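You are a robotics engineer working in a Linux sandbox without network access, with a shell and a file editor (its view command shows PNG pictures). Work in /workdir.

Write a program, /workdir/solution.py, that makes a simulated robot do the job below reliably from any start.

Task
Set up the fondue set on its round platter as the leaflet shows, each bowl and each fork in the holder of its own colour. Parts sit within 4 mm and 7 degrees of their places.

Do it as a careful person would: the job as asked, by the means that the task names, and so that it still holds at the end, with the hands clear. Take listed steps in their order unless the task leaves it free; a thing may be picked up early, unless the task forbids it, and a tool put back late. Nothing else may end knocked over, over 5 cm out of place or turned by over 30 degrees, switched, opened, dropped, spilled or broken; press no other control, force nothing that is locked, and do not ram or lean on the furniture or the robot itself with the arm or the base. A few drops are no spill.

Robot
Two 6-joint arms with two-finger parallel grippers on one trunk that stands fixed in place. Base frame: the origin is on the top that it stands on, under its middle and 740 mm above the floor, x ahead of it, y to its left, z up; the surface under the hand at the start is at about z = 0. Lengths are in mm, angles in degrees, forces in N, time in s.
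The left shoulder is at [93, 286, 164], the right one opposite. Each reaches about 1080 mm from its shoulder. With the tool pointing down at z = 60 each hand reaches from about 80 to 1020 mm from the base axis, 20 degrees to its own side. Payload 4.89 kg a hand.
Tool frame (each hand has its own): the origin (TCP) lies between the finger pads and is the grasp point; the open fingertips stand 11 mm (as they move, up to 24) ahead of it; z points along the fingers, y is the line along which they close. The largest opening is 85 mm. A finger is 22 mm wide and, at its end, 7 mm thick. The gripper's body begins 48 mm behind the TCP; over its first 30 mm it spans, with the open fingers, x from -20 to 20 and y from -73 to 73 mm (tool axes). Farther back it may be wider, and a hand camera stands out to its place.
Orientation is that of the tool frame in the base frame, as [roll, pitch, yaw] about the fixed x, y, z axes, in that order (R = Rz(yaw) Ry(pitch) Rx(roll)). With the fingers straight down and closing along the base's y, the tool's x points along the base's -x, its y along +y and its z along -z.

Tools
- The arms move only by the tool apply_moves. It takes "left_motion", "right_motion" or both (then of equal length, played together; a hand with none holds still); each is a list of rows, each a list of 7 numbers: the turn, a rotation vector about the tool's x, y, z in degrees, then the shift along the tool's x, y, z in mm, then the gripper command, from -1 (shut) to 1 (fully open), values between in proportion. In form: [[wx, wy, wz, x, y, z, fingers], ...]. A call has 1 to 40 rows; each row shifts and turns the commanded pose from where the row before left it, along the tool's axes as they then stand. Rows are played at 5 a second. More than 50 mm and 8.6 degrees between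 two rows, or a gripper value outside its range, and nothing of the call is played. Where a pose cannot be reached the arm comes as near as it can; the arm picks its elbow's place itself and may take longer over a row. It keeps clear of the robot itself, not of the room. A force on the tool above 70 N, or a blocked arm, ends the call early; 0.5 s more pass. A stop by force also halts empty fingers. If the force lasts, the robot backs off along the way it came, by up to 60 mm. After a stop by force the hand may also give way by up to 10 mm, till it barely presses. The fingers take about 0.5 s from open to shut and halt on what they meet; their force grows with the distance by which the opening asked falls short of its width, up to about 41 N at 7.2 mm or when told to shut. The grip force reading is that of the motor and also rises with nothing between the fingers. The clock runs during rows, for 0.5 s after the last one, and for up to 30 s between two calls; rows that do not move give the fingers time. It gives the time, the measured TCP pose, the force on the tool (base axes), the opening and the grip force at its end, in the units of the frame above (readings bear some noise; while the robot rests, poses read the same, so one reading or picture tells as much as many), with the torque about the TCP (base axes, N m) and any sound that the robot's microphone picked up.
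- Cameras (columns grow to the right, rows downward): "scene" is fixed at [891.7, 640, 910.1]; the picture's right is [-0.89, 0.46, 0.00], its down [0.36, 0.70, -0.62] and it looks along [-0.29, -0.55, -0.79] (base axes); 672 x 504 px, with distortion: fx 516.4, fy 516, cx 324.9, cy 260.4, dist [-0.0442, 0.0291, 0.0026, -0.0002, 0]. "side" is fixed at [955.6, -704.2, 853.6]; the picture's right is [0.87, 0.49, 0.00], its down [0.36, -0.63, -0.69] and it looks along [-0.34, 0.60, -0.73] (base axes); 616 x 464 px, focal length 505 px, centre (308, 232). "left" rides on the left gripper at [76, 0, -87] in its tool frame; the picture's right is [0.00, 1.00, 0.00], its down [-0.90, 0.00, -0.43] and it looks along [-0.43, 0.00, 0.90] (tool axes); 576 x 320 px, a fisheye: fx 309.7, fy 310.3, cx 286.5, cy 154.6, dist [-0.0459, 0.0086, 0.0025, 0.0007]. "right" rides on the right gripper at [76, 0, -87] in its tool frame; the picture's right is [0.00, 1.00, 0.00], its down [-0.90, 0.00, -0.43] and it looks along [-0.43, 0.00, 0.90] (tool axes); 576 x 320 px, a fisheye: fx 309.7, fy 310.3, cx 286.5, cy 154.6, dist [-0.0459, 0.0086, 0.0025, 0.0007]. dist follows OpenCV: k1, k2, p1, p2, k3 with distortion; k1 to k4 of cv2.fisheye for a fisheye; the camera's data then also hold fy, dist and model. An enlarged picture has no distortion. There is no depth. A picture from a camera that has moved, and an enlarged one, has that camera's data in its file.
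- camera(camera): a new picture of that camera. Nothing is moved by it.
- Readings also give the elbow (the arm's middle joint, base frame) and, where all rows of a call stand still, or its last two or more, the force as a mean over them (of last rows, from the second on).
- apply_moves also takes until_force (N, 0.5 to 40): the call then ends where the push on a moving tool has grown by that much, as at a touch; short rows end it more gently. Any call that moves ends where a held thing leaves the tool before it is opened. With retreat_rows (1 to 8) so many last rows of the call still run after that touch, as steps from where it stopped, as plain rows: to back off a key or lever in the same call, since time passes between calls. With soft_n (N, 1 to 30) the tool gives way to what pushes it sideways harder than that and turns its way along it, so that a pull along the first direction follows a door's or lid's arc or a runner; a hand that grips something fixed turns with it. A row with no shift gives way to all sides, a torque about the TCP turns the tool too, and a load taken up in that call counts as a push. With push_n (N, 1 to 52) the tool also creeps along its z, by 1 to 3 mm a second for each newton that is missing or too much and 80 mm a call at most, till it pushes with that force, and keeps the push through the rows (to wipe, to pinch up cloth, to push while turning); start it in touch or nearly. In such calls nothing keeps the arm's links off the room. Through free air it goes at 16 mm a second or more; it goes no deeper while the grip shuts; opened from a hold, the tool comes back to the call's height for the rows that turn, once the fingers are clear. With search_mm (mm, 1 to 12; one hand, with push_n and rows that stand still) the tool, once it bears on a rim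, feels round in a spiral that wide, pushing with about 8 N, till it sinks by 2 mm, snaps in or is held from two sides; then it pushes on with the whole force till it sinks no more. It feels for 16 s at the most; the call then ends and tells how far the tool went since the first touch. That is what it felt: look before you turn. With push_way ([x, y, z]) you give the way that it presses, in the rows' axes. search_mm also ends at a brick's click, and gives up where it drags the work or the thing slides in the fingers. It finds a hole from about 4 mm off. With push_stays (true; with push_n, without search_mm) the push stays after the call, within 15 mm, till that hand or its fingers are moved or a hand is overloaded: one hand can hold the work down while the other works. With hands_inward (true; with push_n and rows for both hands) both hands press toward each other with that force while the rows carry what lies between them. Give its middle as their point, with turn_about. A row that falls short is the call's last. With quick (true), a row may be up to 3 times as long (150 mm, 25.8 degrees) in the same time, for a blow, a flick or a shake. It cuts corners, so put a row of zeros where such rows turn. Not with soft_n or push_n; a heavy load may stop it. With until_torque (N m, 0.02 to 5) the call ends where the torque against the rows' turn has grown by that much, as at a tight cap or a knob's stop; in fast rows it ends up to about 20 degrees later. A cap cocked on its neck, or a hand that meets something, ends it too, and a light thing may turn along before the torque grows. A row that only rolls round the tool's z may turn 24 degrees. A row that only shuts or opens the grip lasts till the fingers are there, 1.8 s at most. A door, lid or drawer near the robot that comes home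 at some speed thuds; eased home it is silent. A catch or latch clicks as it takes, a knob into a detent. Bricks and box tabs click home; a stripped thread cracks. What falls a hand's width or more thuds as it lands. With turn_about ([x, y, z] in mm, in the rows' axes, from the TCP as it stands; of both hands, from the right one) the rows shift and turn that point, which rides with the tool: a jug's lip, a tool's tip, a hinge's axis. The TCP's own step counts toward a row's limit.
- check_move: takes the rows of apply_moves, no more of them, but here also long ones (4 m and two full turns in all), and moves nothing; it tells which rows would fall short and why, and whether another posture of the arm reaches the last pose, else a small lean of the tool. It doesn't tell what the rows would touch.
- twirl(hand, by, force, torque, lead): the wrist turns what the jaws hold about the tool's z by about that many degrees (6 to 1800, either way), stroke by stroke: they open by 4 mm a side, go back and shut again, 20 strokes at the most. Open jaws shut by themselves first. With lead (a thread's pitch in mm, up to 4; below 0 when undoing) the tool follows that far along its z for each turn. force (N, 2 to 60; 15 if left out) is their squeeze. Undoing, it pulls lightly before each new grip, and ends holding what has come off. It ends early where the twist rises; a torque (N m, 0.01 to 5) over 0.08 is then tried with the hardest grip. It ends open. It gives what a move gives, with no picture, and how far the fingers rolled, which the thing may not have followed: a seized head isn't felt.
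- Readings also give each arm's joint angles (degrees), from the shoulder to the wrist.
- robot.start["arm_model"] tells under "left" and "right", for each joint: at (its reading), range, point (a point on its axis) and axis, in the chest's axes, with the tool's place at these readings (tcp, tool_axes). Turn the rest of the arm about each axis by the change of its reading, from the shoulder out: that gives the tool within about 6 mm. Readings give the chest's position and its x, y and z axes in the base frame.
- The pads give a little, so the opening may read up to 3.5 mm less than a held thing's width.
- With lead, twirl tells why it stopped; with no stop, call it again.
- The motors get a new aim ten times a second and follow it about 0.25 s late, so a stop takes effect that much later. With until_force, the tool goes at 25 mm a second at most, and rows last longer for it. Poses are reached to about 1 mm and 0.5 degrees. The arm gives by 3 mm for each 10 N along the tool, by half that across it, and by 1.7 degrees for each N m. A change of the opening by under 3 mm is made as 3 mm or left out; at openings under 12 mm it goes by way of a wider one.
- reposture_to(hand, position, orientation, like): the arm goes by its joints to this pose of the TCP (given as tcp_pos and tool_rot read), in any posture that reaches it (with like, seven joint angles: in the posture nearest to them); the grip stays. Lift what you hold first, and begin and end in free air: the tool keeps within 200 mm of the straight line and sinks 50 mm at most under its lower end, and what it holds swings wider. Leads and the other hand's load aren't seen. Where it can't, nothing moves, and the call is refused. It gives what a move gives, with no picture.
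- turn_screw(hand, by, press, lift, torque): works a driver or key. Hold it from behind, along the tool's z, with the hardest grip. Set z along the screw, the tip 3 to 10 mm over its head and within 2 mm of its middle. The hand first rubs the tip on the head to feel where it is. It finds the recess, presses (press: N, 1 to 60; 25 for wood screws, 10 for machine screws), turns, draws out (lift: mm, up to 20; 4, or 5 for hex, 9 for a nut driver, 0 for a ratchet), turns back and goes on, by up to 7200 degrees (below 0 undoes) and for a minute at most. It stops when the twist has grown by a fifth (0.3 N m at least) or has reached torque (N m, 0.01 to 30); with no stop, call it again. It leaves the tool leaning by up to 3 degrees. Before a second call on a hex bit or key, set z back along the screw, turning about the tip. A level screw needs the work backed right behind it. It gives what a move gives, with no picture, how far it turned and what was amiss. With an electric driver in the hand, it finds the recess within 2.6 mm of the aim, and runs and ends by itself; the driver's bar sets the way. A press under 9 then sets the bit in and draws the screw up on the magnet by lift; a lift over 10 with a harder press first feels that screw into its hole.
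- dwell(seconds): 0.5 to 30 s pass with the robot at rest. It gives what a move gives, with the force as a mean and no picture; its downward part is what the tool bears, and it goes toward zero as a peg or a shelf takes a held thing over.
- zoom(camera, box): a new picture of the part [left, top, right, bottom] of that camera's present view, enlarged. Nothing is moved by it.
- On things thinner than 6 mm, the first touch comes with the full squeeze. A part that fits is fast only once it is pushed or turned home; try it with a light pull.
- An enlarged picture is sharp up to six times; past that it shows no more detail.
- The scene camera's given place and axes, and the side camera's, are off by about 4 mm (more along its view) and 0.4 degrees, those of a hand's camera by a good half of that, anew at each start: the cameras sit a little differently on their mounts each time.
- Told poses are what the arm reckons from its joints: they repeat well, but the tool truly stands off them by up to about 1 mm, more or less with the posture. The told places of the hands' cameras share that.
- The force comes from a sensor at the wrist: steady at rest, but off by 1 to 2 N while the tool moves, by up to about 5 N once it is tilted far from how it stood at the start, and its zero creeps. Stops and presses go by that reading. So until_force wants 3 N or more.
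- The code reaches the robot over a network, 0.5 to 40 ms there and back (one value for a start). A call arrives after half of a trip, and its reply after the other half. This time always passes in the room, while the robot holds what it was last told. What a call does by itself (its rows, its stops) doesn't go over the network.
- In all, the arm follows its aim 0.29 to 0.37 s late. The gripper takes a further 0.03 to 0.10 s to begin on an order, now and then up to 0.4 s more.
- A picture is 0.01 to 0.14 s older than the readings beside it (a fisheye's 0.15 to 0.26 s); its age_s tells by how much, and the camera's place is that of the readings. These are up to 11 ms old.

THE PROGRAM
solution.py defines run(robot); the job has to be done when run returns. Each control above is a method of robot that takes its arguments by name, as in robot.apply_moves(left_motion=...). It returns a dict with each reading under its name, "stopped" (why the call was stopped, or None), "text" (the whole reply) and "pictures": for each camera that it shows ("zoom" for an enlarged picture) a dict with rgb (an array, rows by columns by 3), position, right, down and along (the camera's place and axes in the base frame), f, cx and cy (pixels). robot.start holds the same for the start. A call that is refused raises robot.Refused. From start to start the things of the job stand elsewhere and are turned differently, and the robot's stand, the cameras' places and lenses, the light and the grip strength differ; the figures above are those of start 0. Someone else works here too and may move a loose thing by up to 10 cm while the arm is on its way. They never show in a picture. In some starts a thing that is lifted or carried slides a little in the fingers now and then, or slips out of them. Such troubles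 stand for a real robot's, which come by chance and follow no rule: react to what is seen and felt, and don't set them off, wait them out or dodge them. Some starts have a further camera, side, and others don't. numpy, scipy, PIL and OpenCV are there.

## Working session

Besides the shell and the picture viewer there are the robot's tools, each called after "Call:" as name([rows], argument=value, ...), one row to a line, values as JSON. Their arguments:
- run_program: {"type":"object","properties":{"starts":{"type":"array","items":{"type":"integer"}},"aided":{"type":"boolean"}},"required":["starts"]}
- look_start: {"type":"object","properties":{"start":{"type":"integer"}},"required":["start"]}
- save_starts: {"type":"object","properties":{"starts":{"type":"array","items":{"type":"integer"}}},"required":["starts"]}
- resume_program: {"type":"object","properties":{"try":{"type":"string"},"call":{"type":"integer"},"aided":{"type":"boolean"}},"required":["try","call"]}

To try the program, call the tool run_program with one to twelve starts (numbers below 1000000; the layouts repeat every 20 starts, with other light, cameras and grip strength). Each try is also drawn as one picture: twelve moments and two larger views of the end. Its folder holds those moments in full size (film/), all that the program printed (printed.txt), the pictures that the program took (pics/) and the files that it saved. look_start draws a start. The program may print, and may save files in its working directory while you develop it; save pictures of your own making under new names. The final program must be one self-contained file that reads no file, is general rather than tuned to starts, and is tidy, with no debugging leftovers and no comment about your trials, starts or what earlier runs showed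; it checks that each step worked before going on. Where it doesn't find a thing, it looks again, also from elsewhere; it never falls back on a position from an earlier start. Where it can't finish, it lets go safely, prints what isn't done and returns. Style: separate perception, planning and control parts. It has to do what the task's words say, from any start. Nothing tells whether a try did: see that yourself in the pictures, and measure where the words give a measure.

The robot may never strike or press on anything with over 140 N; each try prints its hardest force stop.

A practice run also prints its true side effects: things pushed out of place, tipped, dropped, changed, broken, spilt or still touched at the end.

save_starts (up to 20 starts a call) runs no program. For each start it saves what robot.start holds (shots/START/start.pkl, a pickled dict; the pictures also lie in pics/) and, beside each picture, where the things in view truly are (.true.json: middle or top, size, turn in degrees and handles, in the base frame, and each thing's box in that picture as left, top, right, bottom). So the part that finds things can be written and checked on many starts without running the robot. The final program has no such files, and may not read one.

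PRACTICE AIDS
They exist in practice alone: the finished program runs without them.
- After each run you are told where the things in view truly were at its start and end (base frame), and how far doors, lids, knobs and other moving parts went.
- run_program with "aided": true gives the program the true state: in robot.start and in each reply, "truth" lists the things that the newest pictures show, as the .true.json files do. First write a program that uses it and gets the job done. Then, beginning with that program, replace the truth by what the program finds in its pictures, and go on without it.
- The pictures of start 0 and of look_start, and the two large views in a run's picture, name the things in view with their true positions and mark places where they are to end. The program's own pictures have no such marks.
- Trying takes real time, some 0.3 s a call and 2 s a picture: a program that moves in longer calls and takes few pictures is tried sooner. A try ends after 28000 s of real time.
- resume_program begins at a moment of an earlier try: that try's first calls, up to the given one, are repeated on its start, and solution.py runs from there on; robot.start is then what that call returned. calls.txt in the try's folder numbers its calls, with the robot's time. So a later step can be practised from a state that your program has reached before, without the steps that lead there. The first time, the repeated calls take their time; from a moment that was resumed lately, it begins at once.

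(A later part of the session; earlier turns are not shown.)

```bash
cd /workdir && cat src/3_*.py
```

```text
# =============================================================================
# Perception: pictures, and fitting the shapes to them
# =============================================================================

def edge_field(image):
    """Thin edge ridges as (cos, sin) of twice their normal's angle, of strength 0 to 1."""
    across, along = (cv2.Sobel(image, cv2.CV_32F, *order) / 8 for order in ((1, 0), (0, 1)))
    xx, yy, xy = (across * across).sum(2), (along * along).sum(2), (across * along).sum(2)
    peak = cv2.dilate(np.sqrt(xx + yy), np.ones((3, 3), np.uint8)) + 1e-3
    weight = np.sqrt(xx + yy) / (peak ** 2 * (peak + 6))
    return np.dstack([(xx - yy) * weight, 2 * xy * weight])


def sample(image, pixels):
    """The image at an array of (column, row) pixels; zero outside it."""
    grid = np.asarray(pixels, np.float32).reshape(-1, pixels.shape[-2], 2)
    values = cv2.remap(image, grid, None, cv2.INTER_LINEAR, borderMode=cv2.BORDER_CONSTANT)
    return values.reshape(pixels.shape[:-1] + image.shape[2:])


def camera_pose(picture):
    u, _, vt = np.linalg.svd(np.array([picture[k] for k in ("right", "down", "along")], float).T)
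    return frame(picture["position"], u @ vt)


class View:
    """An undistorted picture, with the poses of its camera and of the hand that carries it."""

    def __init__(self, picture, tool, mount, opening=None, white=(200, 200, 200)):
        self.image = cv2.GaussianBlur(np.asarray(picture["rgb"], np.float32), (0, 0), 0.9)
        self.size = np.array(self.image.shape[1::-1])
        self.focal = float(picture["f"])
        self.centre = np.array([picture["cx"], picture["cy"]], float) - 0.5
        self.tool, self.mount, self.opening, self.white = tool, mount, opening, white
        self._fields, self._paints = {}, {}

    def seen_from(self, axes):
        """The same view with its poses given in another frame."""
        twin = copy(self)
        twin.tool = inv(axes) @ self.tool
        return twin

    @property
    def camera(self):
        return self.tool @ self.mount

    @property
    def eye(self):
        return self.camera[:3, 3]

    def project(self, points):
        local = carry(inv(self.camera), points)
        return local[..., :2] / np.maximum(local[..., 2:], 1e-3) * self.focal + self.centre

    def scale(self, point):
        """Pixels for each mm at this point."""
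        return self.focal / max(carry(inv(self.camera), point)[2], 30)

    def shows(self, points):
        """Whether each point is inside the picture and not behind the fingers."""
        pixels = self.project(points)
        inside = ((pixels > 3) & (pixels < self.size - 4)).all(-1)
        if self.opening is None:
            return inside
        return inside & ~hand_blocks(carry(inv(self.tool), points), self.mount[:3, 3], self.opening)

    @cached_property
    def free(self):
        """A mask of the pixels that show the table rather than the fingers."""
        grid = np.stack(np.meshgrid(*(np.arange(2, n, 5) for n in self.size)), -1)
        rays = np.dstack([(grid - self.centre) / self.focal, np.ones(grid.shape[:2])])
        far = carry(self.mount, 300 * rays.reshape(-1, 3))
        hidden = hand_blocks(far, self.mount[:3, 3], self.opening).reshape(grid.shape[:2])
        hidden = cv2.dilate(hidden.astype(np.float32), np.ones((3, 3), np.uint8))
        return 1 - cv2.resize(hidden, tuple(self.size))

    def edges_at(self, pixels, blur):
        """The edge field at these pixels, widened to about blur pixels."""
        level = max(0, round(2 * np.log2(blur)))
        width, cell = 2 ** (level / 2), 2 ** max(0, (level - 1) // 2)
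        if level not in self._fields:
            edges = edge_field(self.image)
            if level:
                edges = cv2.GaussianBlur(edges, (0, 0), np.sqrt(width ** 2 - 1))[::cell, ::cell] * width
                edges /= np.maximum(1, norm(edges, axis=2, keepdims=True))
            self._fields[level] = np.int16(edges * 10000)
        return sample(self._fields[level], pixels / np.float32(cell)) * np.float32(1e-4)

    def paint(self, name):
        """How much each pixel has this colour, from 0 to 1."""
        if name not in self._paints:
            hue, saturation, value = cv2.split(cv2.cvtColor(self.image / np.float32(self.white), cv2.COLOR_RGB2HSV))
            shades = [np.min([(width - np.abs(wrap(hue - centre))) / 50, saturation - pale, vivid - saturation,
                              value - dim, bright - value], axis=0)
                      for centre, width, pale, vivid, dim, bright in PAINTS[name]]
            self._paints[name] = np.uint8(255 * np.clip(10 * np.max(shades, axis=0) + 0.5, 0, 1))
        return self._paints[name] / np.float32(255)


def white_of(views):
    """The colour that grey things have in these views."""
    pixels = np.concatenate([view.image[::6, ::6][view.free[::6, ::6] > 0.99] for view in views])
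    pixels = pixels[(pixels.max(1) < 245) & (pixels.max(1) > np.percentile(pixels.max(1), 40))]
    saturation = np.ptp(pixels, axis=1) / pixels.max(1)
    low, high = np.percentile(saturation, [3, 20])
    return np.median(pixels[(saturation >= low) & (saturation <= high)], axis=0)


def painted(views, rings, pose):
    """The share of these rings (colour, r, z) that the views show in their colour."""
    shares = [np.zeros(1)]
    for view, (colour, r, z) in product(views, rings):
        points = carry(pose, revolve(r, z, r / 4))
        shares.append(sample(view.paint(colour), view.project(points))[view.shows(points)])
    return float(np.concatenate(shares).mean())


class Outline:
    """The edges of a model that one view shows: points, and normals in the picture."""

    def __init__(self, view, model, pose, others=()):
        self.view = view
        solids, points, ways, plain = placed(model, pose), [], [], []
        for solid, at in solids:
            edge, way = solid.edges(carry(inv(at), view.eye))
            points.append(carry(at, edge))
            ways.append(way @ at[:3, :3].T)
            plain.append(np.full(len(edge), solid.plain))
        points, ways, plain = map(np.concatenate, (points, ways, plain))
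        seen = view.shows(points)
        points, ways, plain = points[seen], ways[seen], plain[seen]
        for index, (solid, at) in enumerate(solids + list(others)):
            behind = plain & (solid.plain and index < len(solids))
            local, eye = carry(inv(at), points), carry(inv(at), view.eye)
            seen = np.ones(len(points), bool)
            seen[behind] = ~solid.blocks(local[behind], eye, behind=True)
            seen[~behind] = ~solid.blocks(local[~behind], eye)
            points, ways, plain = points[seen], ways[seen], plain[seen]
        self.points = carry(inv(pose), points)
        way = view.project(points + 0.1 * ways) - view.project(points)
        self.normals = way[:, ::-1] * [1, -1] / (norm(way, axis=1, keepdims=True) + 1e-9)
        self.scale = view.scale(points.mean(0)) if len(points) else 1.0

    def pixels(self, poses, every=1):
        local = (inv(self.view.camera) @ poses)[:, :3].astype(np.float32)
        local = local[..., :3] @ self.points[::every].T.astype(np.float32) + local[..., 3:]
        pixels = local[:, :2] * (np.float32(self.view.focal) / np.maximum(local[:, 2:], 1))
        return pixels.transpose(0, 2, 1) + self.view.centre.astype(np.float32)

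    def match(self, poses, blur, most=120):
        """How well edges run under the outline in each pose: about 0 (none) to 1."""
        every = 1 + len(self.points) // most
        found = self.view.edges_at(self.pixels(poses, every), blur * self.scale)
        x, y = self.normals[::every].T
        wanted = np.stack([x * x - y * y, 2 * x * y], 1).astype(np.float32)
        return found.reshape(len(poses), -1) @ wanted.ravel() / len(x)

    def slopes(self, pose, pivot):
        """How far each point moves along its normal for a unit step of the pose."""
        pixels = self.pixels(nudged(pose, 0.5 * np.vstack([np.eye(6), -np.eye(6)]), pivot))
        return ((pixels[:6] - pixels[6:]) * self.normals).sum(2).T / self.scale

    def misses(self, pose, gate):
        """The distance from each point to the nearest edge along its normal, and its weight."""
        reach = max(gate * self.scale, 1.2)
        steps = np.arange(-np.ceil(reach) - 1, np.ceil(reach) + 1.1, 0.5)
        probes = self.pixels(pose[None])[0][:, None] + steps[:, None] * self.normals[:, None]
        colours = sample(self.view.image, probes)
        change, steps = norm(colours[:, 2:] - colours[:, :-2], axis=2), steps[2:-2]
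        before, here, after = change[:, :-2], change[:, 1:-1], change[:, 2:]
        merit = ((here >= after) & (here > before)) * np.sqrt(here) * np.exp(-(steps / reach) ** 2)
        best = np.arange(len(probes)), merit.argmax(1)
        before, here, after = before[best], here[best], after[best]
        finer = 0.25 * (before - after) / np.minimum(before - 2 * here + after, -1e-6)
        weight = (merit[best] > 0) * here ** 2 / (here ** 2 + 16)
        return (steps[best[1]] + np.clip(finer, -0.5, 0.5)) / self.scale, weight


@dataclass
class Fit:
    pose: np.ndarray
    score: float = 0.0
    scores: list = field(default_factory=list)
    paint: float = 0.0

    @property
    def merit(self):
        return self.score + 0.6 * self.paint


def outlines(views, model, pose, others):
    found = [Outline(view, model, pose, others) for view in views]
    return [outline for outline in found if len(outline.points) >= 15]


def rate(views, model, pose, others=(), blur=0.4):
    """How well the views bear out the model in this pose."""
    seen = outlines(views, model, pose, others)
    scores = [float(outline.match(pose[None], blur, 1000)[0]) for outline in seen]
    weights = [len(outline.points) for outline in seen]
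    return Fit(pose, np.average(scores, weights=weights) if seen else 0.0, scores)


def search(seen, pose, pivot, spread, count):
    """The step within the spread that matches best, by sampling from coarse to fine."""
    random = np.random.default_rng(0)
    weights = np.array([len(outline.points) for outline in seen], float)
    slopes = np.vstack([outline.slopes(pose, pivot) for outline in seen])
    stiffness = slopes.T @ slopes / len(slopes)
    steps = random.uniform(-1, 1, (count, 6)) * spread
    steps[:count // 4] *= random.uniform(0, 1, (count // 4, 1))
    pixel = 1 / max(outline.scale for outline in seen)
    coarse = np.clip(np.sqrt(np.diag(stiffness) @ spread ** 2) / 8, 0.8, 6.0)
    for blur in np.geomspace(max(coarse, pixel), max(0.35, 0.7 * pixel), 7):
        poses = nudged(pose, steps, pivot)
        scores = weights @ [outline.match(poses, blur) for outline in seen] / weights.sum()
        order = np.argsort(0.02 * ((steps / spread) ** 2).sum(1) - scores)
        best = steps[order[:40]]
        scatter = inv(stiffness / (0.5 * blur) ** 2 + np.diag(9 / spread ** 2))
        noise = random.standard_normal((1200, 6)) @ np.linalg.cholesky(scatter).T
        steps = np.vstack([best, np.clip(np.repeat(best, 30, 0) + noise, -spread, spread)])
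    return best[0]


def fit(views, model, pose, spread, others=(), pivot=(0, 0, 0), axes=np.eye(4), count=5000):
    """Finds the model near the pose.

    spread: how far it may be shifted along and turned about the three axes (those
    of the frame axes); pivot: the model's point about which it turns.
    """
    spread = np.maximum(np.array(spread, float), 1e-3)
    moved = [view.seen_from(axes) for view in views]
    start, others = inv(axes) @ pose, placed(others, inv(axes))
    pivot = carry(start, pivot)
    seen = outlines(moved, model, start, others)
    if not seen:
        return Fit(pose)
    step = search(seen, start, pivot, spread, count)
    for gates in ((0.9, 0.7), (0.6, 0.5, 0.5)):
        seen = outlines(moved, model, nudged(start, step, pivot)[0], others)
        for gate in gates:
            now = nudged(start, step, pivot)[0]
            stiffness, pull = np.diag(9 / spread ** 2), -9 * step / spread ** 2
            for outline in seen:
                slopes = outline.slopes(now, pivot + step[:3])
                miss, weight = outline.misses(now, gate)
                noise = 0.3 + 0.7 / outline.scale
                weight = weight / (1 + (miss / (0.5 * gate + 0.3 / outline.scale)) ** 2) / noise ** 2
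                stiffness = stiffness + slopes.T @ (slopes * weight[:, None])
                pull = pull + slopes.T @ (weight * miss)
            step = step + np.linalg.solve(stiffness, pull)
    found = rate(moved, model, nudged(start, step, pivot)[0], others)
    return Fit(axes @ found.pose, found.score, found.scores)


class Overview:
    """A stretch of the table as several views from above show it, laid onto level planes."""
    CELL = 1.25

    def __init__(self, views, low=(230, -600), high=(820, 600)):
        self.views, self.low = views, np.array(low, float)
        self.size = tuple(int(n) for n in np.subtract(high, low) / self.CELL)
        self._edges = {}

    def _merge(self, images, z, treat=lambda layer: layer):
        """The sum of the images laid onto the plane at z, and how many show each place."""
        plane = np.array([[self.CELL, 0, self.low[0]], [0, self.CELL, self.low[1]], [0, 0, z], [0, 0, 1]])
        total = count = 0
        for view, image in zip(self.views, images):
            lens = np.array([[view.focal, 0, view.centre[0]], [0, view.focal, view.centre[1]], [0, 0, 1]])
            layer, free = (cv2.warpPerspective(each, lens @ inv(view.camera)[:3] @ plane, self.size,
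                                               flags=cv2.INTER_LINEAR | cv2.WARP_INVERSE_MAP)
                           for each in (image, view.free))
            free = cv2.erode(free, np.ones((5, 5), np.uint8))
            total, count = total + np.atleast_3d(treat(layer)) * free[..., None], count + free
        return total, count

    def _ring(self, radii, slack):
        half = int((max(radii) + 2 * slack) / self.CELL) + 1
        x, y = np.meshgrid(*[np.arange(-half, half + 1, dtype=np.float32) * self.CELL] * 2)
        r = np.hypot(x, y) + 1e-3
        ring = sum(np.exp(-0.5 * ((r - radius) / slack) ** 2) / radius for radius in radii)
        return ring / ring.sum(), x / r, y / r

    @staticmethod
    def _filter(image, kernel):
        return cv2.filter2D(image, -1, kernel, borderType=cv2.BORDER_CONSTANT)

    def rims(self, radii, z, slack=2.0):
        """For each place, how well edges match circles of these radii round it at height z."""
        if z not in self._edges:
            self._edges = dict(list(self._edges.items())[-1:])
            self._edges[z] = self._merge([view.image for view in self.views], z, edge_field)
        edges, count = self._edges[z]
        ring, x, y = self._ring(radii, slack)
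        votes = self._filter(edges[..., 0], ring * (x * x - y * y)) + self._filter(edges[..., 1], ring * 2 * x * y)
        return votes / np.maximum(self._filter(count, ring), 1.3)

    def paint(self, rings, support):
        """For each place, how well colours match these rings (colour, r, z) round it."""
        votes = 0
        for colour, r, z in rings:
            total, count = self._merge([view.paint(colour) for view in self.views], support + z)
            ring = self._ring([r], 1.2)[0]
            votes = votes + self._filter(total[..., 0], ring) / np.maximum(self._filter(count, ring), 1.3)
        return votes / len(rings)

    def bars(self, colour, length, z):
        """For each place, how well it is the middle of a narrow bar of this colour, lying at height z."""
        total, count = self._merge([view.paint(colour) for view in self.views], z)
        shares = total[..., 0] / np.maximum(count, 1.3)
        half = int((length / 2 + 16) / self.CELL)
        x, y = np.meshgrid(*[np.arange(-half, half + 1) * self.CELL] * 2)
        votes = []
        for angle in np.radians(np.arange(0, 180, 12)):
            along, across = np.abs([x * np.cos(angle) + y * np.sin(angle), y * np.cos(angle) - x * np.sin(angle)])
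            core, flanks = ((along < length / 2) & (np.abs(across - offset) < 3) for offset in (0, 14))
            votes.append(self._filter(shares, core / core.sum() - flanks / flanks.sum()))
        return np.max(votes, axis=0)

    def value(self, votes, points):
        return sample(votes, (points[..., :2] - self.low) / self.CELL)

    def peaks(self, votes, gap):
        """The places of the best votes, best first and at least gap apart."""
        votes = votes.copy()
        for _ in range(40):
            row, column = np.unravel_index(votes.argmax(), votes.shape)
            if votes[row, column] < 0.15:
                return
            yield self.low + self.CELL * np.array([column, row])
            cv2.circle(votes, (int(column), int(row)), int(gap / self.CELL), 0, -1)


def find_platter(overview):
    """The platter's pose, from its round edge and the pattern of its holders."""
    votes = overview.rims([PLATTER_RADIUS], PLATTER_TOP, 3) + overview.rims([31.3], PLATTER_TOP + 6, 2.5)
    holders = [(overview.rims([27.3], PLATTER_TOP + 6, 2.5), RING_PLACES),
               (overview.rims([7], PLATTER_TOP + 12, 2.5), SOCKET_PLACES)]
    fits = []
    for centre in islice(overview.peaks(votes, 30), 2):
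        poses = np.array([shift(*centre) @ turn(z=angle) for angle in range(360)])
        merit = sum(overview.value(rims, (poses[:, None] @ places)[..., 3]).mean(1) for rims, places in holders)
        fits.append(fit(overview.views, PLATTER, poses[merit.argmax()], (8, 8, 0, 0, 0, 4)))
    best = max(fits, key=lambda found: found.score, default=None)
    return best.pose if best and best.score > 0.18 else None


def find_parts(overview, kind, paint, allowed, supports, most=3):
    """Fits of a part that stands at one of these heights, at the places where the overview suggests it."""
    votes = np.max([overview.paint(paint, z) + (overview.rims(kind.rims, z + kind.height) * 2 if kind.rims else 0)
                    for z in supports], axis=0)
    low, high = min(supports), max(supports)
    model = CAP if kind.model is FORK else kind.model
    leans = (0,) if kind.stand else (0, 35 if kind.radius < 30 else 9)
    rise, spin, pivot = (high - low) / 2 + 4, 10 if kind.period else 0, (0, 0, paint[-1][2])
    fits = []
    for centre in islice(filter(allowed, overview.peaks(votes, 18)), most):
        pose = shift(*centre, (low + high) / 2 + 2)
        if kind.period:
            pose = best_turn(overview.views, kind.model, shift(*centre, high), kind.period)
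        found = max((fit(overview.views, model, pose, (7, 7, rise, lean, lean, spin), pivot=pivot) for lean in leans),
                    key=lambda found: found.score - 0.03 * (tilt(found.pose) > 0.1))
        found.paint = painted(overview.views, paint, found.pose)
        fits.append(found)
    return fits


def find_near(views, kind, paint, pose, others):
    """Fits of a part at this pose and close to it."""
    spin = 5 * bool(kind.period)
    fits = [fit(views, kind.model, pose, spread, others, (0, 0, kind.depth / 2), count=9000)
            for spread in ((2, 2, 1, 8, 8, spin), (6, 6, 8, 10, 10, spin))]
    for found in fits:
        found.paint = painted(views, paint, found.pose)
    return fits


def find_lying(overview, kind, paint, allowed, others, most=3):
    """Fits of a rod that lies on its side, level or propped on something."""
    views, middle, length = overview.views, np.mean(kind.bar), np.ptp(kind.bar)
    heights = [support + kind.radius for support in (0, MAT_TOP, PLATTER_TOP + 3)]
    layers = [overview.bars(paint[0][0], length, z) for z in heights]
    rings = [(paint[0][0], 2, z) for z in np.linspace(*kind.bar, 6)[1:-1]]

    def best_slope(level):
        poses = np.array([level @ turn(z=yaw) @ turn(y=90 + slope) @ shift(z=-middle)
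                          for yaw, slope in product((-3, 0, 3), range(-18, 19, 6))])
        seen = outlines(views, kind.model, poses[len(poses) // 2], ())
        scores = sum((outline.match(poses, 2.5) for outline in seen), np.zeros(len(poses))) / (len(seen) + 1)
        return Fit(poses[scores.argmax()], scores.max())

    fits = []
    for centre in islice(filter(allowed, overview.peaks(np.max(layers, axis=0), 25)), most):
        z = heights[np.argmax([overview.value(layer, centre[None]) for layer in layers])]
        guesses = [best_slope(shift(*centre, z) @ turn(z=angle)) for angle in range(0, 360, 9)]
        for guess in sorted(guesses, key=lambda guess: -guess.score)[:3]:
            fits.append(fit(views, kind.model, guess.pose, (12, 6, 10, 5, 8, 0), others, (0, 0, middle), guess.pose))
            fits[-1].paint = painted(views, rings, fits[-1].pose)
    return fits


def close_fit(views, kind, pose, others):
    """A loose part's pose from close views; one that stands level is set square on its support."""
    pivot, spin = (0, 0, kind.paint[-1][2]), 8 * bool(kind.period)
    lean = 9 if kind.stand else 20 if kind.radius < 30 else 6
    found = fit(views, kind.shown(pose), pose, (8, 8, 8, lean, lean, spin), others, pivot, pose, 9000)
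    if tilt(found.pose) > 3 or kind.model is FORK:
        return found
    x, y, z = carry(found.pose, pivot) - pivot
    support = min((0, MAT_TOP + bool(kind.stand), PLATTER_TOP), key=lambda height: abs(height - z))
    z, rise = (support, 0) if abs(support - z) < 2.5 else (z, 2)
    level = shift(x, y, z) @ turn(z=heading(found.pose))
    return fit(views, kind.shown(pose), level, (2, 2, rise, 0, 0, spin / 4), others, pivot, count=500)


def cap_edge(view, pose):
    """The height on a fork, taken to be in this pose, at which the hue changes from the wood's to the cap's."""
    z = np.arange(164, 205, 0.2)
    facing = np.degrees(np.arctan2(*carry(inv(pose), view.eye)[1::-1]))
    lines = [carry(pose @ polar(6.3, facing + angle), np.outer(z, (0, 0, 1))) for angle in range(-24, 25, 6)]
    colours = sample(view.image, view.project(np.array(lines))).mean(0, keepdims=True) / np.float32(view.white)
    colours = cv2.blur(colours, (9, 1))
    hue = cv2.cvtColor(colours, cv2.COLOR_RGB2HSV)[0, :, 0]
    change = np.minimum(np.abs(wrap(hue[16:] - hue[:-16])), 25)
    return z[8 + np.argmax(change ** 2 * norm(colours[0, 9:-7] - colours[0, 7:-9], axis=1))]


def held_fork(view, held):
    """A held fork's pose in the tool frame: its cap shows how far it has slid, its neck how far it has swung."""
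    pose = view.tool @ held
    swings = np.outer(np.arange(-12, 12, 0.1), [0, 0, 0, *view.tool[:3, 1]])
    for _ in range(2):
        pose = pose @ shift(z=cap_edge(view, pose) - CAP_EDGE)
        poses = nudged(pose, swings, carry(pose, (0, 0, CAP_EDGE)))
        scores = np.max([neck.match(poses, 0.4) for neck in outlines([view], NECK, pose, ())] or [[0]], axis=0)
        pose = poses[scores.argmax()]
    trace("  held fork", (inv(view.tool) @ pose - held)[:3, 3], scores.max())
    return inv(view.tool) @ pose if scores.max() > 0.25 else held


def held_pose(views, kind, held):
    """A held part's pose in the tool frame: about as it was, or else slid and turned between the pads."""
    if kind.model is FORK:
        return held_fork(views[0], held)
    tool, pivot = views[0].tool, carry(inv(held), (0, 0, 12))
    spreads = (((1.5, 3, 1.5, 2, 1, 1.5), (6, 3, 14, 4, 12, 3)) if kind.wall else
               ((1.5, 3, 1.5, 0.5, 3 if kind.stand else 1, 0), (6, 3, 14, 1, 12, 0)))
    still, slid = (fit(views, kind.model, tool @ held, spread, (), pivot, tool) for spread in spreads)
    trace("  held", *[x for f in (still, slid) for x in (carry(inv(tool) @ f.pose, pivot) - (0, 0, 12), rotation_vector(inv(tool) @ f.pose @ inv(held)), f.score)])
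    return inv(tool) @ (slid if slid.score > still.score + 0.04 else still).pose


def seated_fit(view, kind, paint, seat, others):
    """The fit of a part that the view shows in its seat; None if it is not there or sits askew."""
    spin = 5 * bool(kind.period)
    if kind.lean:
        seated = fit([view], kind.model, seat, (3.5, 3.5, 1, 9, 9, 0), others, (0, 0, kind.depth / 2), count=9000)
        askew = tilt(seated.pose) > kind.slant
    else:
        seated, free = (fit([view], kind.model, seat, spread, others, (0, 0, paint[-1][2]))
                        for spread in ((3.5, 3.5, 1, 0, 0, spin), (7, 7, 9, 12, 12, spin)))
        trace("  free", pt(inv(seat) @ free.pose), free.score)
        askew = free.score > seated.score + 0.12
    share = painted([view], paint, seated.pose)
    trace("  verify", pt(inv(seat) @ seated.pose), seated.score, share)
    return seated if seated.score > 0.22 and share > 0.4 and not askew else None


def best_turn(views, model, pose, period):
    """The turn about its own axis at which a part's handles or eyes match best."""
    return max((pose @ turn(z=angle) for angle in np.arange(0, period, 4)),
               key=lambda turned: rate(views, model, turned, blur=2.0).score)


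def find_leaflet(views, platter):
    """The leaflet's pose on its stand, looked for between the platter and the robot."""
    guesses = [shift(platter[0, 3] - back, platter[1, 3] + aside)
               for back, aside in product((100, 220), (-300, -150, 0, 150, 300))]
    best = max((fit(views, LEAFLET, guess, (70, 90, 0, 0, 0, 25)) for guess in guesses),
               key=lambda found: found.score * len(found.scores) ** 0.5)
    return best if best.score > 0.2 else None


def holder_colours(views, platter, places, r, z):
    """The colour of the holder at each of these places, each colour being used once."""
    shares = [[painted(views, [(colour, r, z)], platter @ at) for colour in COLOURS] for at in places]
    return [COLOURS[index] for index in linear_sum_assignment(shares, maximize=True)[1]]


def hand_eye(views, platter):
    """Corrects a hand camera's mount so that its views agree on one platter pose."""
    marks = np.array([carry(at, (0, 0, solid.height)) for solid, at in PLATTER[1:]])
    pivot, sightings = platter[:3, 3], []
    for view in views:
        found = fit([view], PLATTER, platter, (10, 10, 7, 1.5, 1.5, 2.5), pivot=(0, 0, 40), count=12000)
        shown = view.shows(carry(found.pose, marks))
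        if found.score > 0.25 and shown.sum() >= 5:
            sightings.append((view, marks[shown], view.project(carry(found.pose, marks[shown]))))
    if len(sightings) < len(views) - 1:
        return None
    told = views[0].mount

    def unpack(x):
        return (told @ nudged(np.eye(4), x[:6], np.zeros(3))[0],
                nudged(platter, [x[6], x[7], 0, 0, 0, x[8]], pivot)[0])

    def errors(x):
        mount, pose = unpack(x)
        misses = [0.1 * x[:6] / [3, 3, 3, 0.5, 0.5, 0.5]]
        for view, points, pixels in sightings:
            view.mount = mount
            misses.append((view.project(carry(pose, points)) - pixels).ravel() / view.scale(pivot))
        return np.concatenate(misses)

    solution = least_squares(errors, np.zeros(9), loss="soft_l1", f_scale=0.3)
    return unpack(solution.x) if np.percentile(np.abs(solution.fun), 90) < 0.8 else None
```

```bash
cd /workdir && cat src/4_*.py src/5_*.py
```

```text
# =============================================================================
# Planning: room for the arm, grips and ways
# =============================================================================

APPROACH, RELEASE = 16.0, 8.0   # how much wider than a part the fingers open to take it and to let it go
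HOVER = 18.0                    # how high over its holder a part is looked at
SEATED = 2.5                    # how far above its seat a part may stop and count as home
CRUISE = 80.0                   # the height of loose things, which may have been moved into the way
TOUCHING = 1000.0               # the cost of a pose in which the hand would touch something


def camera_at(x, y, z, yaw=0.0, pitch=CAMERA_PITCH):
    """The tool pose that puts the hand's camera at this place; by default it looks straight down."""
    return shift(x, y, z) @ turn(z=yaw) @ DOWN @ turn(y=pitch) @ frame(-CAMERA_PLACE)


def surroundings(kind, pose, margin):
    """Points that enclose a part, to aim a picture at."""
    reach = kind.radius * (1.25 if kind.period else 1) + margin
    return carry(pose, np.vstack([revolve(reach, z, reach / 2) for z in (0, kind.height)]))


def box_points(low, high, spacing):
    return np.stack(np.meshgrid(*(segment(a, b, spacing) for a, b in zip(low, high))), -1).reshape(-1, 3)


@lru_cache(maxsize=None)
def hand_points(opening):
    """Points on the front faces and the long edges of the hand."""
    points = []
    for low, high in hand_boxes(min(opening, WIDEST)):
        grid = box_points(low, high, 4 if high[2] > -45 else 8)
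        points.append(grid[(grid[:, 2] == high[2]) | ((grid == low) | (grid == high))[:, :2].all(1)])
    return np.concatenate(points)


def hand_bulk(tool, opening):
    """Points that fill the hand and the wrist behind it, for the other hand to keep off."""
    boxes = [*hand_boxes(opening), ((-48, -48, -290), (48, 48, -150))]
    return carry(tool, np.concatenate([box_points(low, high, 4) for low, high in boxes]))


class Limb:
    """The links of one arm: where they stand for a pose of the tool, and what it can reach."""
    UPPER, FORE, SHOULDER_HEIGHT, THICKNESS = 425.0, 392.0, 164.0, 38.0
    BALL = np.concatenate([revolve(48 * np.sin(a), -48 * np.cos(a), 18) for a in np.linspace(0, 1.6, 5)])

    def __init__(self, base):
        self.base = np.array(base, float)
        self.side = np.sign(self.base[1])
        self.obstacle = np.zeros((0, 3))    # points that the upper arm has to keep off

    def bearing(self, pose):
        """The direction in which the arm reaches out to this pose."""
        x, y = pose[:2, 3] - self.base
        return np.degrees(np.arctan2(y, x))

    def wrist_turn(self, pose):
        """The tool's heading against the arm's; the wrist cannot pass through a half turn."""
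        return wrap(heading(pose) - self.bearing(pose))

    def way(self, start, goal, stride, swing):
        """Poses along the straight line to the goal, turning the way that the wrist allows."""
        first, last = (self.bearing(pose) + self.wrist_turn(pose) for pose in (start, goal))
        lean = turn(z=-first) @ frame(axes=start[:3, :3])
        change = rotation_vector(inv(lean) @ turn(z=-last) @ goal)
        offset = goal[:3, 3] - start[:3, 3]
        count = max(1, int(np.ceil(max(norm(offset) / stride, (abs(last - first) + norm(change)) / swing))))
        return [frame(start[:3, 3] + t * offset) @ turn(z=first + t * (last - first)) @ lean @ turn(*t * change)
                for t in np.arange(1, count + 1) / count]

    def _wrist(self, tool):
        """The wrist's two joints behind the tool, and the axes of the plane in which the arm bends."""
        centre = carry(tool, (0, 0, -242))
        x, y = centre[:2] - self.base
        angle = np.arctan2(y, x) + self.side * np.arcsin(133 / max(np.hypot(x, y), 134))
        ahead, across = np.array([np.cos(angle), np.sin(angle), 0]), np.array([-np.sin(angle), np.cos(angle), 0])
        outward = np.cross(tool[:3, 2], across)
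        return centre, centre - 100 * outward / max(norm(outward), 1e-6), ahead, self.side * across

    def spare(self, tool):
        """The room left before the arm is stretched out or its upper part meets the obstacle."""
        _, joint, ahead, outside = self._wrist(tool)
        shoulder = np.append(self.base, self.SHOULDER_HEIGHT) - 138 * outside
        out, up = (joint - shoulder) @ ahead, joint[2] - shoulder[2]
        span = np.hypot(out, up)
        bend = (self.UPPER ** 2 + span ** 2 - self.FORE ** 2) / (2 * self.UPPER * span)
        rise = np.arctan2(up, out) + np.arccos(np.clip(bend, -1, 1))
        gaps = norm(np.cross(self.obstacle - shoulder, np.cos(rise) * ahead + [0, 0, np.sin(rise)]), axis=1)
        return min(self.UPPER + self.FORE - 9 - span, gaps.min(initial=np.inf) - self.THICKNESS)

    def strain(self, tool):
        """A cost for coming near the arm's limits; infinite beyond them."""
        spare, twist = self.spare(tool), self.wrist_turn(tool)
        if spare < 0 or abs(twist) > 148:
            return np.inf
        return (max(0.0, 20 - spare) / 2.5) ** 2 + (twist / 120) ** 2

    def points(self, tool, opening):
        """Points on the underside of the hand and the wrist."""
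        centre, joint, _, outside = self._wrist(tool)
        spine = np.vstack([segment(centre, joint, 30), segment(joint - 20 * outside, joint + 150 * outside, 30)])
        return np.vstack([carry(tool, hand_points(round(opening))), (spine[:, None] + self.BALL).reshape(-1, 3)])


class Terrain:
    """The height of everything on the table, grown by several margins."""
    CELL, LOW, SIZE = 2.0, np.array([0.0, -900.0]), np.array([550, 900])
    PENALTIES = {1: TOUCHING, 4: 30.0, 8: 8.0, 14: 2.0}
    TRAVEL = 22

    def __init__(self, points):
        heights = np.full(self.SIZE, -100, np.float32)
        np.maximum.at(heights, self._cells(points), points[:, 2])
        self.levels = {}
        for margin in (*self.PENALTIES, self.TRAVEL):
            size = 2 * int(margin / self.CELL) + 1
            disc = cv2.getStructuringElement(cv2.MORPH_ELLIPSE, (size, size))
            self.levels[margin] = cv2.dilate(heights, disc) + margin

    def _cells(self, points):
        return tuple(np.clip((points[:, :2] - self.LOW) / self.CELL, 0, self.SIZE - 1).astype(int).T)

    def crowding(self, points):
        """A cost for coming near things or the table."""
        cells = self._cells(points)
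        counts = [(self.levels[margin][cells] > points[:, 2]).sum() for margin in self.PENALTIES]
        return (sum(penalty * (1 + count / 100) for penalty, count in zip(self.PENALTIES.values(), counts) if count)
                + TOUCHING * (points[:, 2].min() < 0.5))

    def lift(self, points, margin=TRAVEL, lowest=MAT_TOP):
        """How much higher the points have to be to pass over everything."""
        floor = np.maximum(self.levels[margin][self._cells(points)], lowest + margin)
        return max(0.0, float((floor - points[:, 2]).max()))


def route(terrain, limb, start, goal, opening, load):
    """Poses that lead up from the start, over or round what is in the way, and down to the goal."""
    def profile(corners):
        poses = [start] + [pose for a, b in zip(corners, corners[1:]) for pose in limb.way(a, b, 20, 7)]
        lifts = [terrain.lift(np.vstack([limb.points(pose, opening), carry(pose, load)]), lowest=CRUISE)
                 for pose in poses]
        need = np.pad([pose[2, 3] for pose in poses] + np.array(lifts), 1, "edge")
        need = np.max([need[:-2], need[1:-1], need[2:]], axis=0)
        need = np.minimum(np.maximum.accumulate(need), np.maximum.accumulate(need[::-1])[::-1])
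        poses = [shift(z=z - pose[2, 3]) @ pose for z, pose in zip(need, poses)]
        short = max(0.0, min(limb.spare(start), limb.spare(goal), 16) - 1 - min(map(limb.spare, poses)))
        return 20 * len(poses) + 3 * need.max() + 200 * short, short, poses

    ways = [profile([start, goal])]
    if ways[0][1] or max(pose[2, 3] for pose in ways[0][2]) > max(start[2, 3], goal[2, 3]) + 110:
        line = limb.way(start, goal, 20, 7)
        along = np.arctan2(*(goal - start)[1::-1, 3])
        for share, aside in product((0.3, 0.55, 0.8), (-200, -130, -70, 70, 130, 200)):
            via = shift(-aside * np.sin(along), aside * np.cos(along)) @ line[int(share * len(line))]
            ways.append(profile([start, via, goal]))
    poses = min(ways, key=lambda way: way[0])[2]
    return [poses[0], *poses, poses[-1], goal]


def viewpoints(terrain, limb, pose, kind, hover, opening):
    """Two tool poses from which to look at a part: one off to the side, then the one over its grip."""
    def clear(tool):
        return shift(z=terrain.lift(limb.points(tool, opening), 14)) @ tool

    hover, top = clear(hover), carry(pose, (0, 0, kind.height))
    drop = carry(hover, CAMERA_PLACE)[2] - top[2] + 40
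    middle = carry(inv(hover), top)[1]
    sides = [clear(shift(-back, 0, 40) @ hover @ shift(-15, middle + side * 0.45 * drop))
             for back, side in product((0, 30, 60), (-1, 1))]
    return min(sides, key=lambda tool: tool[2, 3] + 0.3 * apart(tool, hover)
               + 0.1 * norm(tool[:2, 3] - limb.base) + 3 * limb.strain(tool)), hover


def grips(kind):
    """The tool poses, in the part's frame, by which it can be held, with a cost for each."""
    reach = finger_reach(kind.width)
    if kind.wall:
        return [(polar(kind.wall, spot, kind.tips + reach) @ turn(z=side) @ DOWN, 0.0)
                for spot, side in product(kind.spots, (90, 270))]
    bite = min(8.0, (kind.height - kind.tips) / 2)
    return [(turn(z=spot) @ shift(z=kind.tips + bite + abs(lean) / 20) @ DOWN @ turn(y=lean) @ shift(z=bite - reach),
             (lean / 7) ** 2) for spot, lean in product(kind.spots, range(-40, 41, 10))]


def cross_grips(kind):
    """Grips from above on a lying rod, with its foot on the camera's side; a skewed one swings it round."""
    return [(shift(kind.radius - 2.2 - finger_reach(kind.width), 0, kind.waist) @ turn(y=90) @ turn(z=skew),
             abs(skew) / 2) for skew in (0, -16, 16, -32, 32)]


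def squeezed(held, grip):
    """Where a part comes to lie in the tool frame when the pads close on it and square it up."""
    roll = np.degrees(np.arcsin(held[1, 2]))
    axis = np.cross(held[:3, 2], (0, 1, 0))
    squared = nudged(held, [0, 0, 0, *(-roll * axis / norm(axis))], np.zeros(3))[0]
    return shift(y=-(squared @ grip)[1, 3]) @ squared


def posture_cost(terrain, limb, tool, opening, rise):
    strain = max(limb.strain(tool), limb.strain(shift(z=rise) @ tool))
    return strain if np.isinf(strain) else strain + terrain.crowding(limb.points(tool, opening))


def choose_spin(terrain, limb, kind, seat, held):
    """The turn about its axis in which a held part is best set down, and its cost."""
    spins = np.arange(0, 360, kind.period or 15)
    costs = [posture_cost(terrain, limb, seat @ turn(z=spin) @ inv(held), kind.width + RELEASE, kind.depth + HOVER)
             for spin in spins]
    return spins[np.argmin(costs)], min(costs)


def choose_grip(source, target, limb, kind, pose, seat, planned=None):
    """The grip that leaves the hand most room both where the part lies and where it goes (if it has a seat)."""
    picks = [(cost + 600 * (pose @ grip)[2, 1] ** 2 - 5 * np.array_equal(grip, planned)
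              + posture_cost(source, limb, pose @ grip, kind.width + APPROACH, 80), index, grip)
             for index, (grip, cost) in enumerate(cross_grips(kind) if seat is None else grips(kind))]
    best_cost, best = np.inf, None
    for cost, _, grip in sorted(picks)[:40]:
        if cost < min(best_cost, TOUCHING) and seat is not None:
            cost += choose_spin(target, limb, kind, seat, inv(grip))[1]
        if cost < best_cost:
            best_cost, best = cost, grip
    return best, best_cost


def meeting_pose(terrain, giver, taker, held, load):
    """The pose in which one hand, pointing level, holds a rod upright for the other to take from above."""
    options = []
    for x, y in product((520, 570, 620), (60, 130, 200, 270)):
        place = shift(x, y * giver.side, 230)
        tool = place @ turn(z=giver.bearing(place)) @ DOWN @ turn(y=-90)
        tool = shift(z=terrain.lift(np.vstack([giver.points(tool, WIDEST), carry(tool @ held, load)]))) @ tool
        above = shift(*tool[:2, 3], tool[2, 3] + 200) @ DOWN
        options.append((giver.strain(tool) - min(taker.spare(above), 60) - 0.1 * x, len(options), tool))
    return min(options)[2]


def way_out(terrain, pose, hull):
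    """The level shift along a lying rod that brings its foot out from under what is over it."""
    along = pose[:2, 2] / norm(pose[:2, 2])
    length = min(range(0, 130, 10), key=lambda d: terrain.lift(carry(shift(*d * along) @ pose, hull), 8) + 0.3 * d)
    return shift(*length * along)


def way_up(limb, tool, height):
    """The pose over this one at travelling height, drawn toward the shoulder as far as the arm needs."""
    inward = (limb.base - tool[:2, 3]) / norm(limb.base - tool[:2, 3])
    poses = [shift(*back * inward, max(0, height - tool[2, 3])) @ tool for back in range(0, 200, 10)]
    return max(poses, key=lambda pose: min(limb.spare(pose), 15))


def offsets(play, count=16):
    """Sideways offsets at which to try a hole: first none, then on a widening spiral."""
    return [polar(play * np.sqrt(k), 137.5 * k)[:2, 3] for k in range(count)]


# =============================================================================
# The scene: what is known of the parts and where they belong
# =============================================================================

@dataclass(eq=False)
class Part:
    """A part of the set. Its seat is given in the platter's frame, and so is its pose once it is fitted."""
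    sort: str
    seat: np.ndarray
    colour: str = ""
    holder: "Part" = None       # the part that it is centred on
    cover: "Part" = None        # the part that hides it or rests on it
    pose: np.ndarray = None
    fitted: bool = False
    left_at: np.ndarray = None  # where it was last let go
    stood_at: np.ndarray = None  # where a rod last stood in its stand
    missed_at: list = field(default_factory=list)

    @property
    def name(self):
        return f"{self.colour} {self.sort}".strip()

    @property
    def kind(self):
        return KINDS[self.sort]

    @property
    def paint(self):
        return [(colour or self.colour, r, z) for colour, r, z in self.kind.paint]

    @property
    def is_standing_rod(self):
        return self.kind.stand is not None and tilt(self.pose) < 20

    @property
    def is_lying_rod(self):
        return self.kind.stand is not None and tilt(self.pose) > 55

    def raised(self, height):
        """Its pose when lifted: along its own axis out of a stand, else straight up."""
        return self.pose @ shift(z=height) if self.is_standing_rod else shift(z=height) @ self.pose

    def home(self):
        """The pose in which it is set down again where it was taken from."""
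        if not self.is_standing_rod:
            return self.pose
        return upright(self.pose @ shift(z=0.45 * self.kind.stand.height), self.pose[2, 3])


def parts_list(ring_colours, tube_colours):
    """The parts in the leaflet's order."""
    guard = Part("guard", shift(z=173))
    pan = Part("pan", shift(z=108), cover=guard)
    trivet = Part("trivet", shift(z=104), cover=pan)
    crown = Part("crown", shift(z=50), cover=trivet)
    cup = Part("cup", shift(z=PLATTER_TOP), cover=crown)
    tin = Part("tin", shift(z=26), holder=cup, cover=crown)
    crown.holder, pan.holder, guard.holder = cup, trivet, pan
    return ([cup, tin, crown] + [Part("leg", at @ shift(z=1), cover=trivet) for at in SOCKET_PLACES] + [trivet]
            + [Part("bowl", at, colour) for at, colour in zip(RING_PLACES, ring_colours)] + [pan, guard]
            + [Part("fork", at, colour) for at, colour in zip(TUBE_PLACES, tube_colours)])


class Scene:
    """The platter, the parts, and the other things that the hands have to keep off."""

    def __init__(self):
        self.platter, self.parts, self.stands = None, [], []
        self.leaflet = self.other_hand = np.zeros((0, 3))

    def pose_of(self, part):
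        return self.platter @ part.pose if part.fitted else part.pose

    def seat_of(self, part):
        """The part's seat: on the part that carries it, as near the platter's middle as its play allows."""
        offset = part.holder.pose[:2, 3] if part.holder and part.holder.fitted else np.zeros(2)
        share = max(0.0, 1 - (part.kind.play - 0.5) / (norm(offset) + 1e-6))
        return self.platter @ shift(*share * offset) @ part.seat

    def is_seated(self, part, pose):
        """Whether the part, in this pose, sits in its place."""
        kind, error = part.kind, inv(self.seat_of(part)) @ pose
        askew = abs(wrap(heading(error), kind.period)) if kind.period else 0.0
        return norm(error[:2, 3]) < 3.5 and abs(error[2, 3]) < 2.5 and tilt(error) < kind.slant and askew < 5

    def note_fitted(self, part, pose):
        part.pose, part.fitted = inv(self.platter) @ pose, True

    def note_loose(self, part, pose):
        """Notes where a loose part is, and the stand under it if it is a rod standing on a mat."""
        part.pose, part.fitted = pose, False
        if pose is not None and part.is_standing_rod and pose[2, 3] < MAT_TOP + 7:
            part.stood_at, at = pose, upright(part.home(), MAT_TOP)
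            self.stands = [each for each in self.stands if apart(each[1], at) > 19] + [(part.kind.stand, at)]

    def assembly(self, *without):
        """The platter with the parts that sit firmly on it, as one model."""
        return PLATTER + [each for part in self.parts if part.fitted and part.sort != "fork" and part not in without
                          for each in placed(part.kind.model, part.pose)]

    def solids(self, *without):
        known = [(PLATTER, self.platter)] + [(part.kind.model, self.pose_of(part)) for part in self.parts
                                             if part.pose is not None and part not in without]
        return [each for model, pose in known for each in placed(model, pose)]

    def terrain(self, *without, other_hand=True):
        points = [carry(at, solid.skin) for solid, at in self.solids(*without) + self.stands] + [self.leaflet]
        return Terrain(np.vstack(points + [self.other_hand] * other_hand))

    @contextmanager
    def keeping_off(self, other_hand):
        self.other_hand = other_hand
        try:
            yield
        finally:
            self.other_hand = np.zeros((0, 3))

    def is_on_platter(self, place):
        return norm(place - self.platter[:2, 3]) < PLATTER_RADIUS

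    def is_vacant(self, place, part):
        """Whether the part may be at this place, for all that is known of the others."""
        for other in self.parts:
            if other is not part and other.pose is not None and not (other.fitted and other.pose[2, 3] > 100):
                axis = carry(self.pose_of(other), segment((0, 0, other.paint[0][2]), (0, 0, other.paint[-1][2]), 5))
                if norm(axis[:, :2] - place, axis=1).min() < other.kind.radius + part.kind.radius / 2:
                    return False
        return True
```

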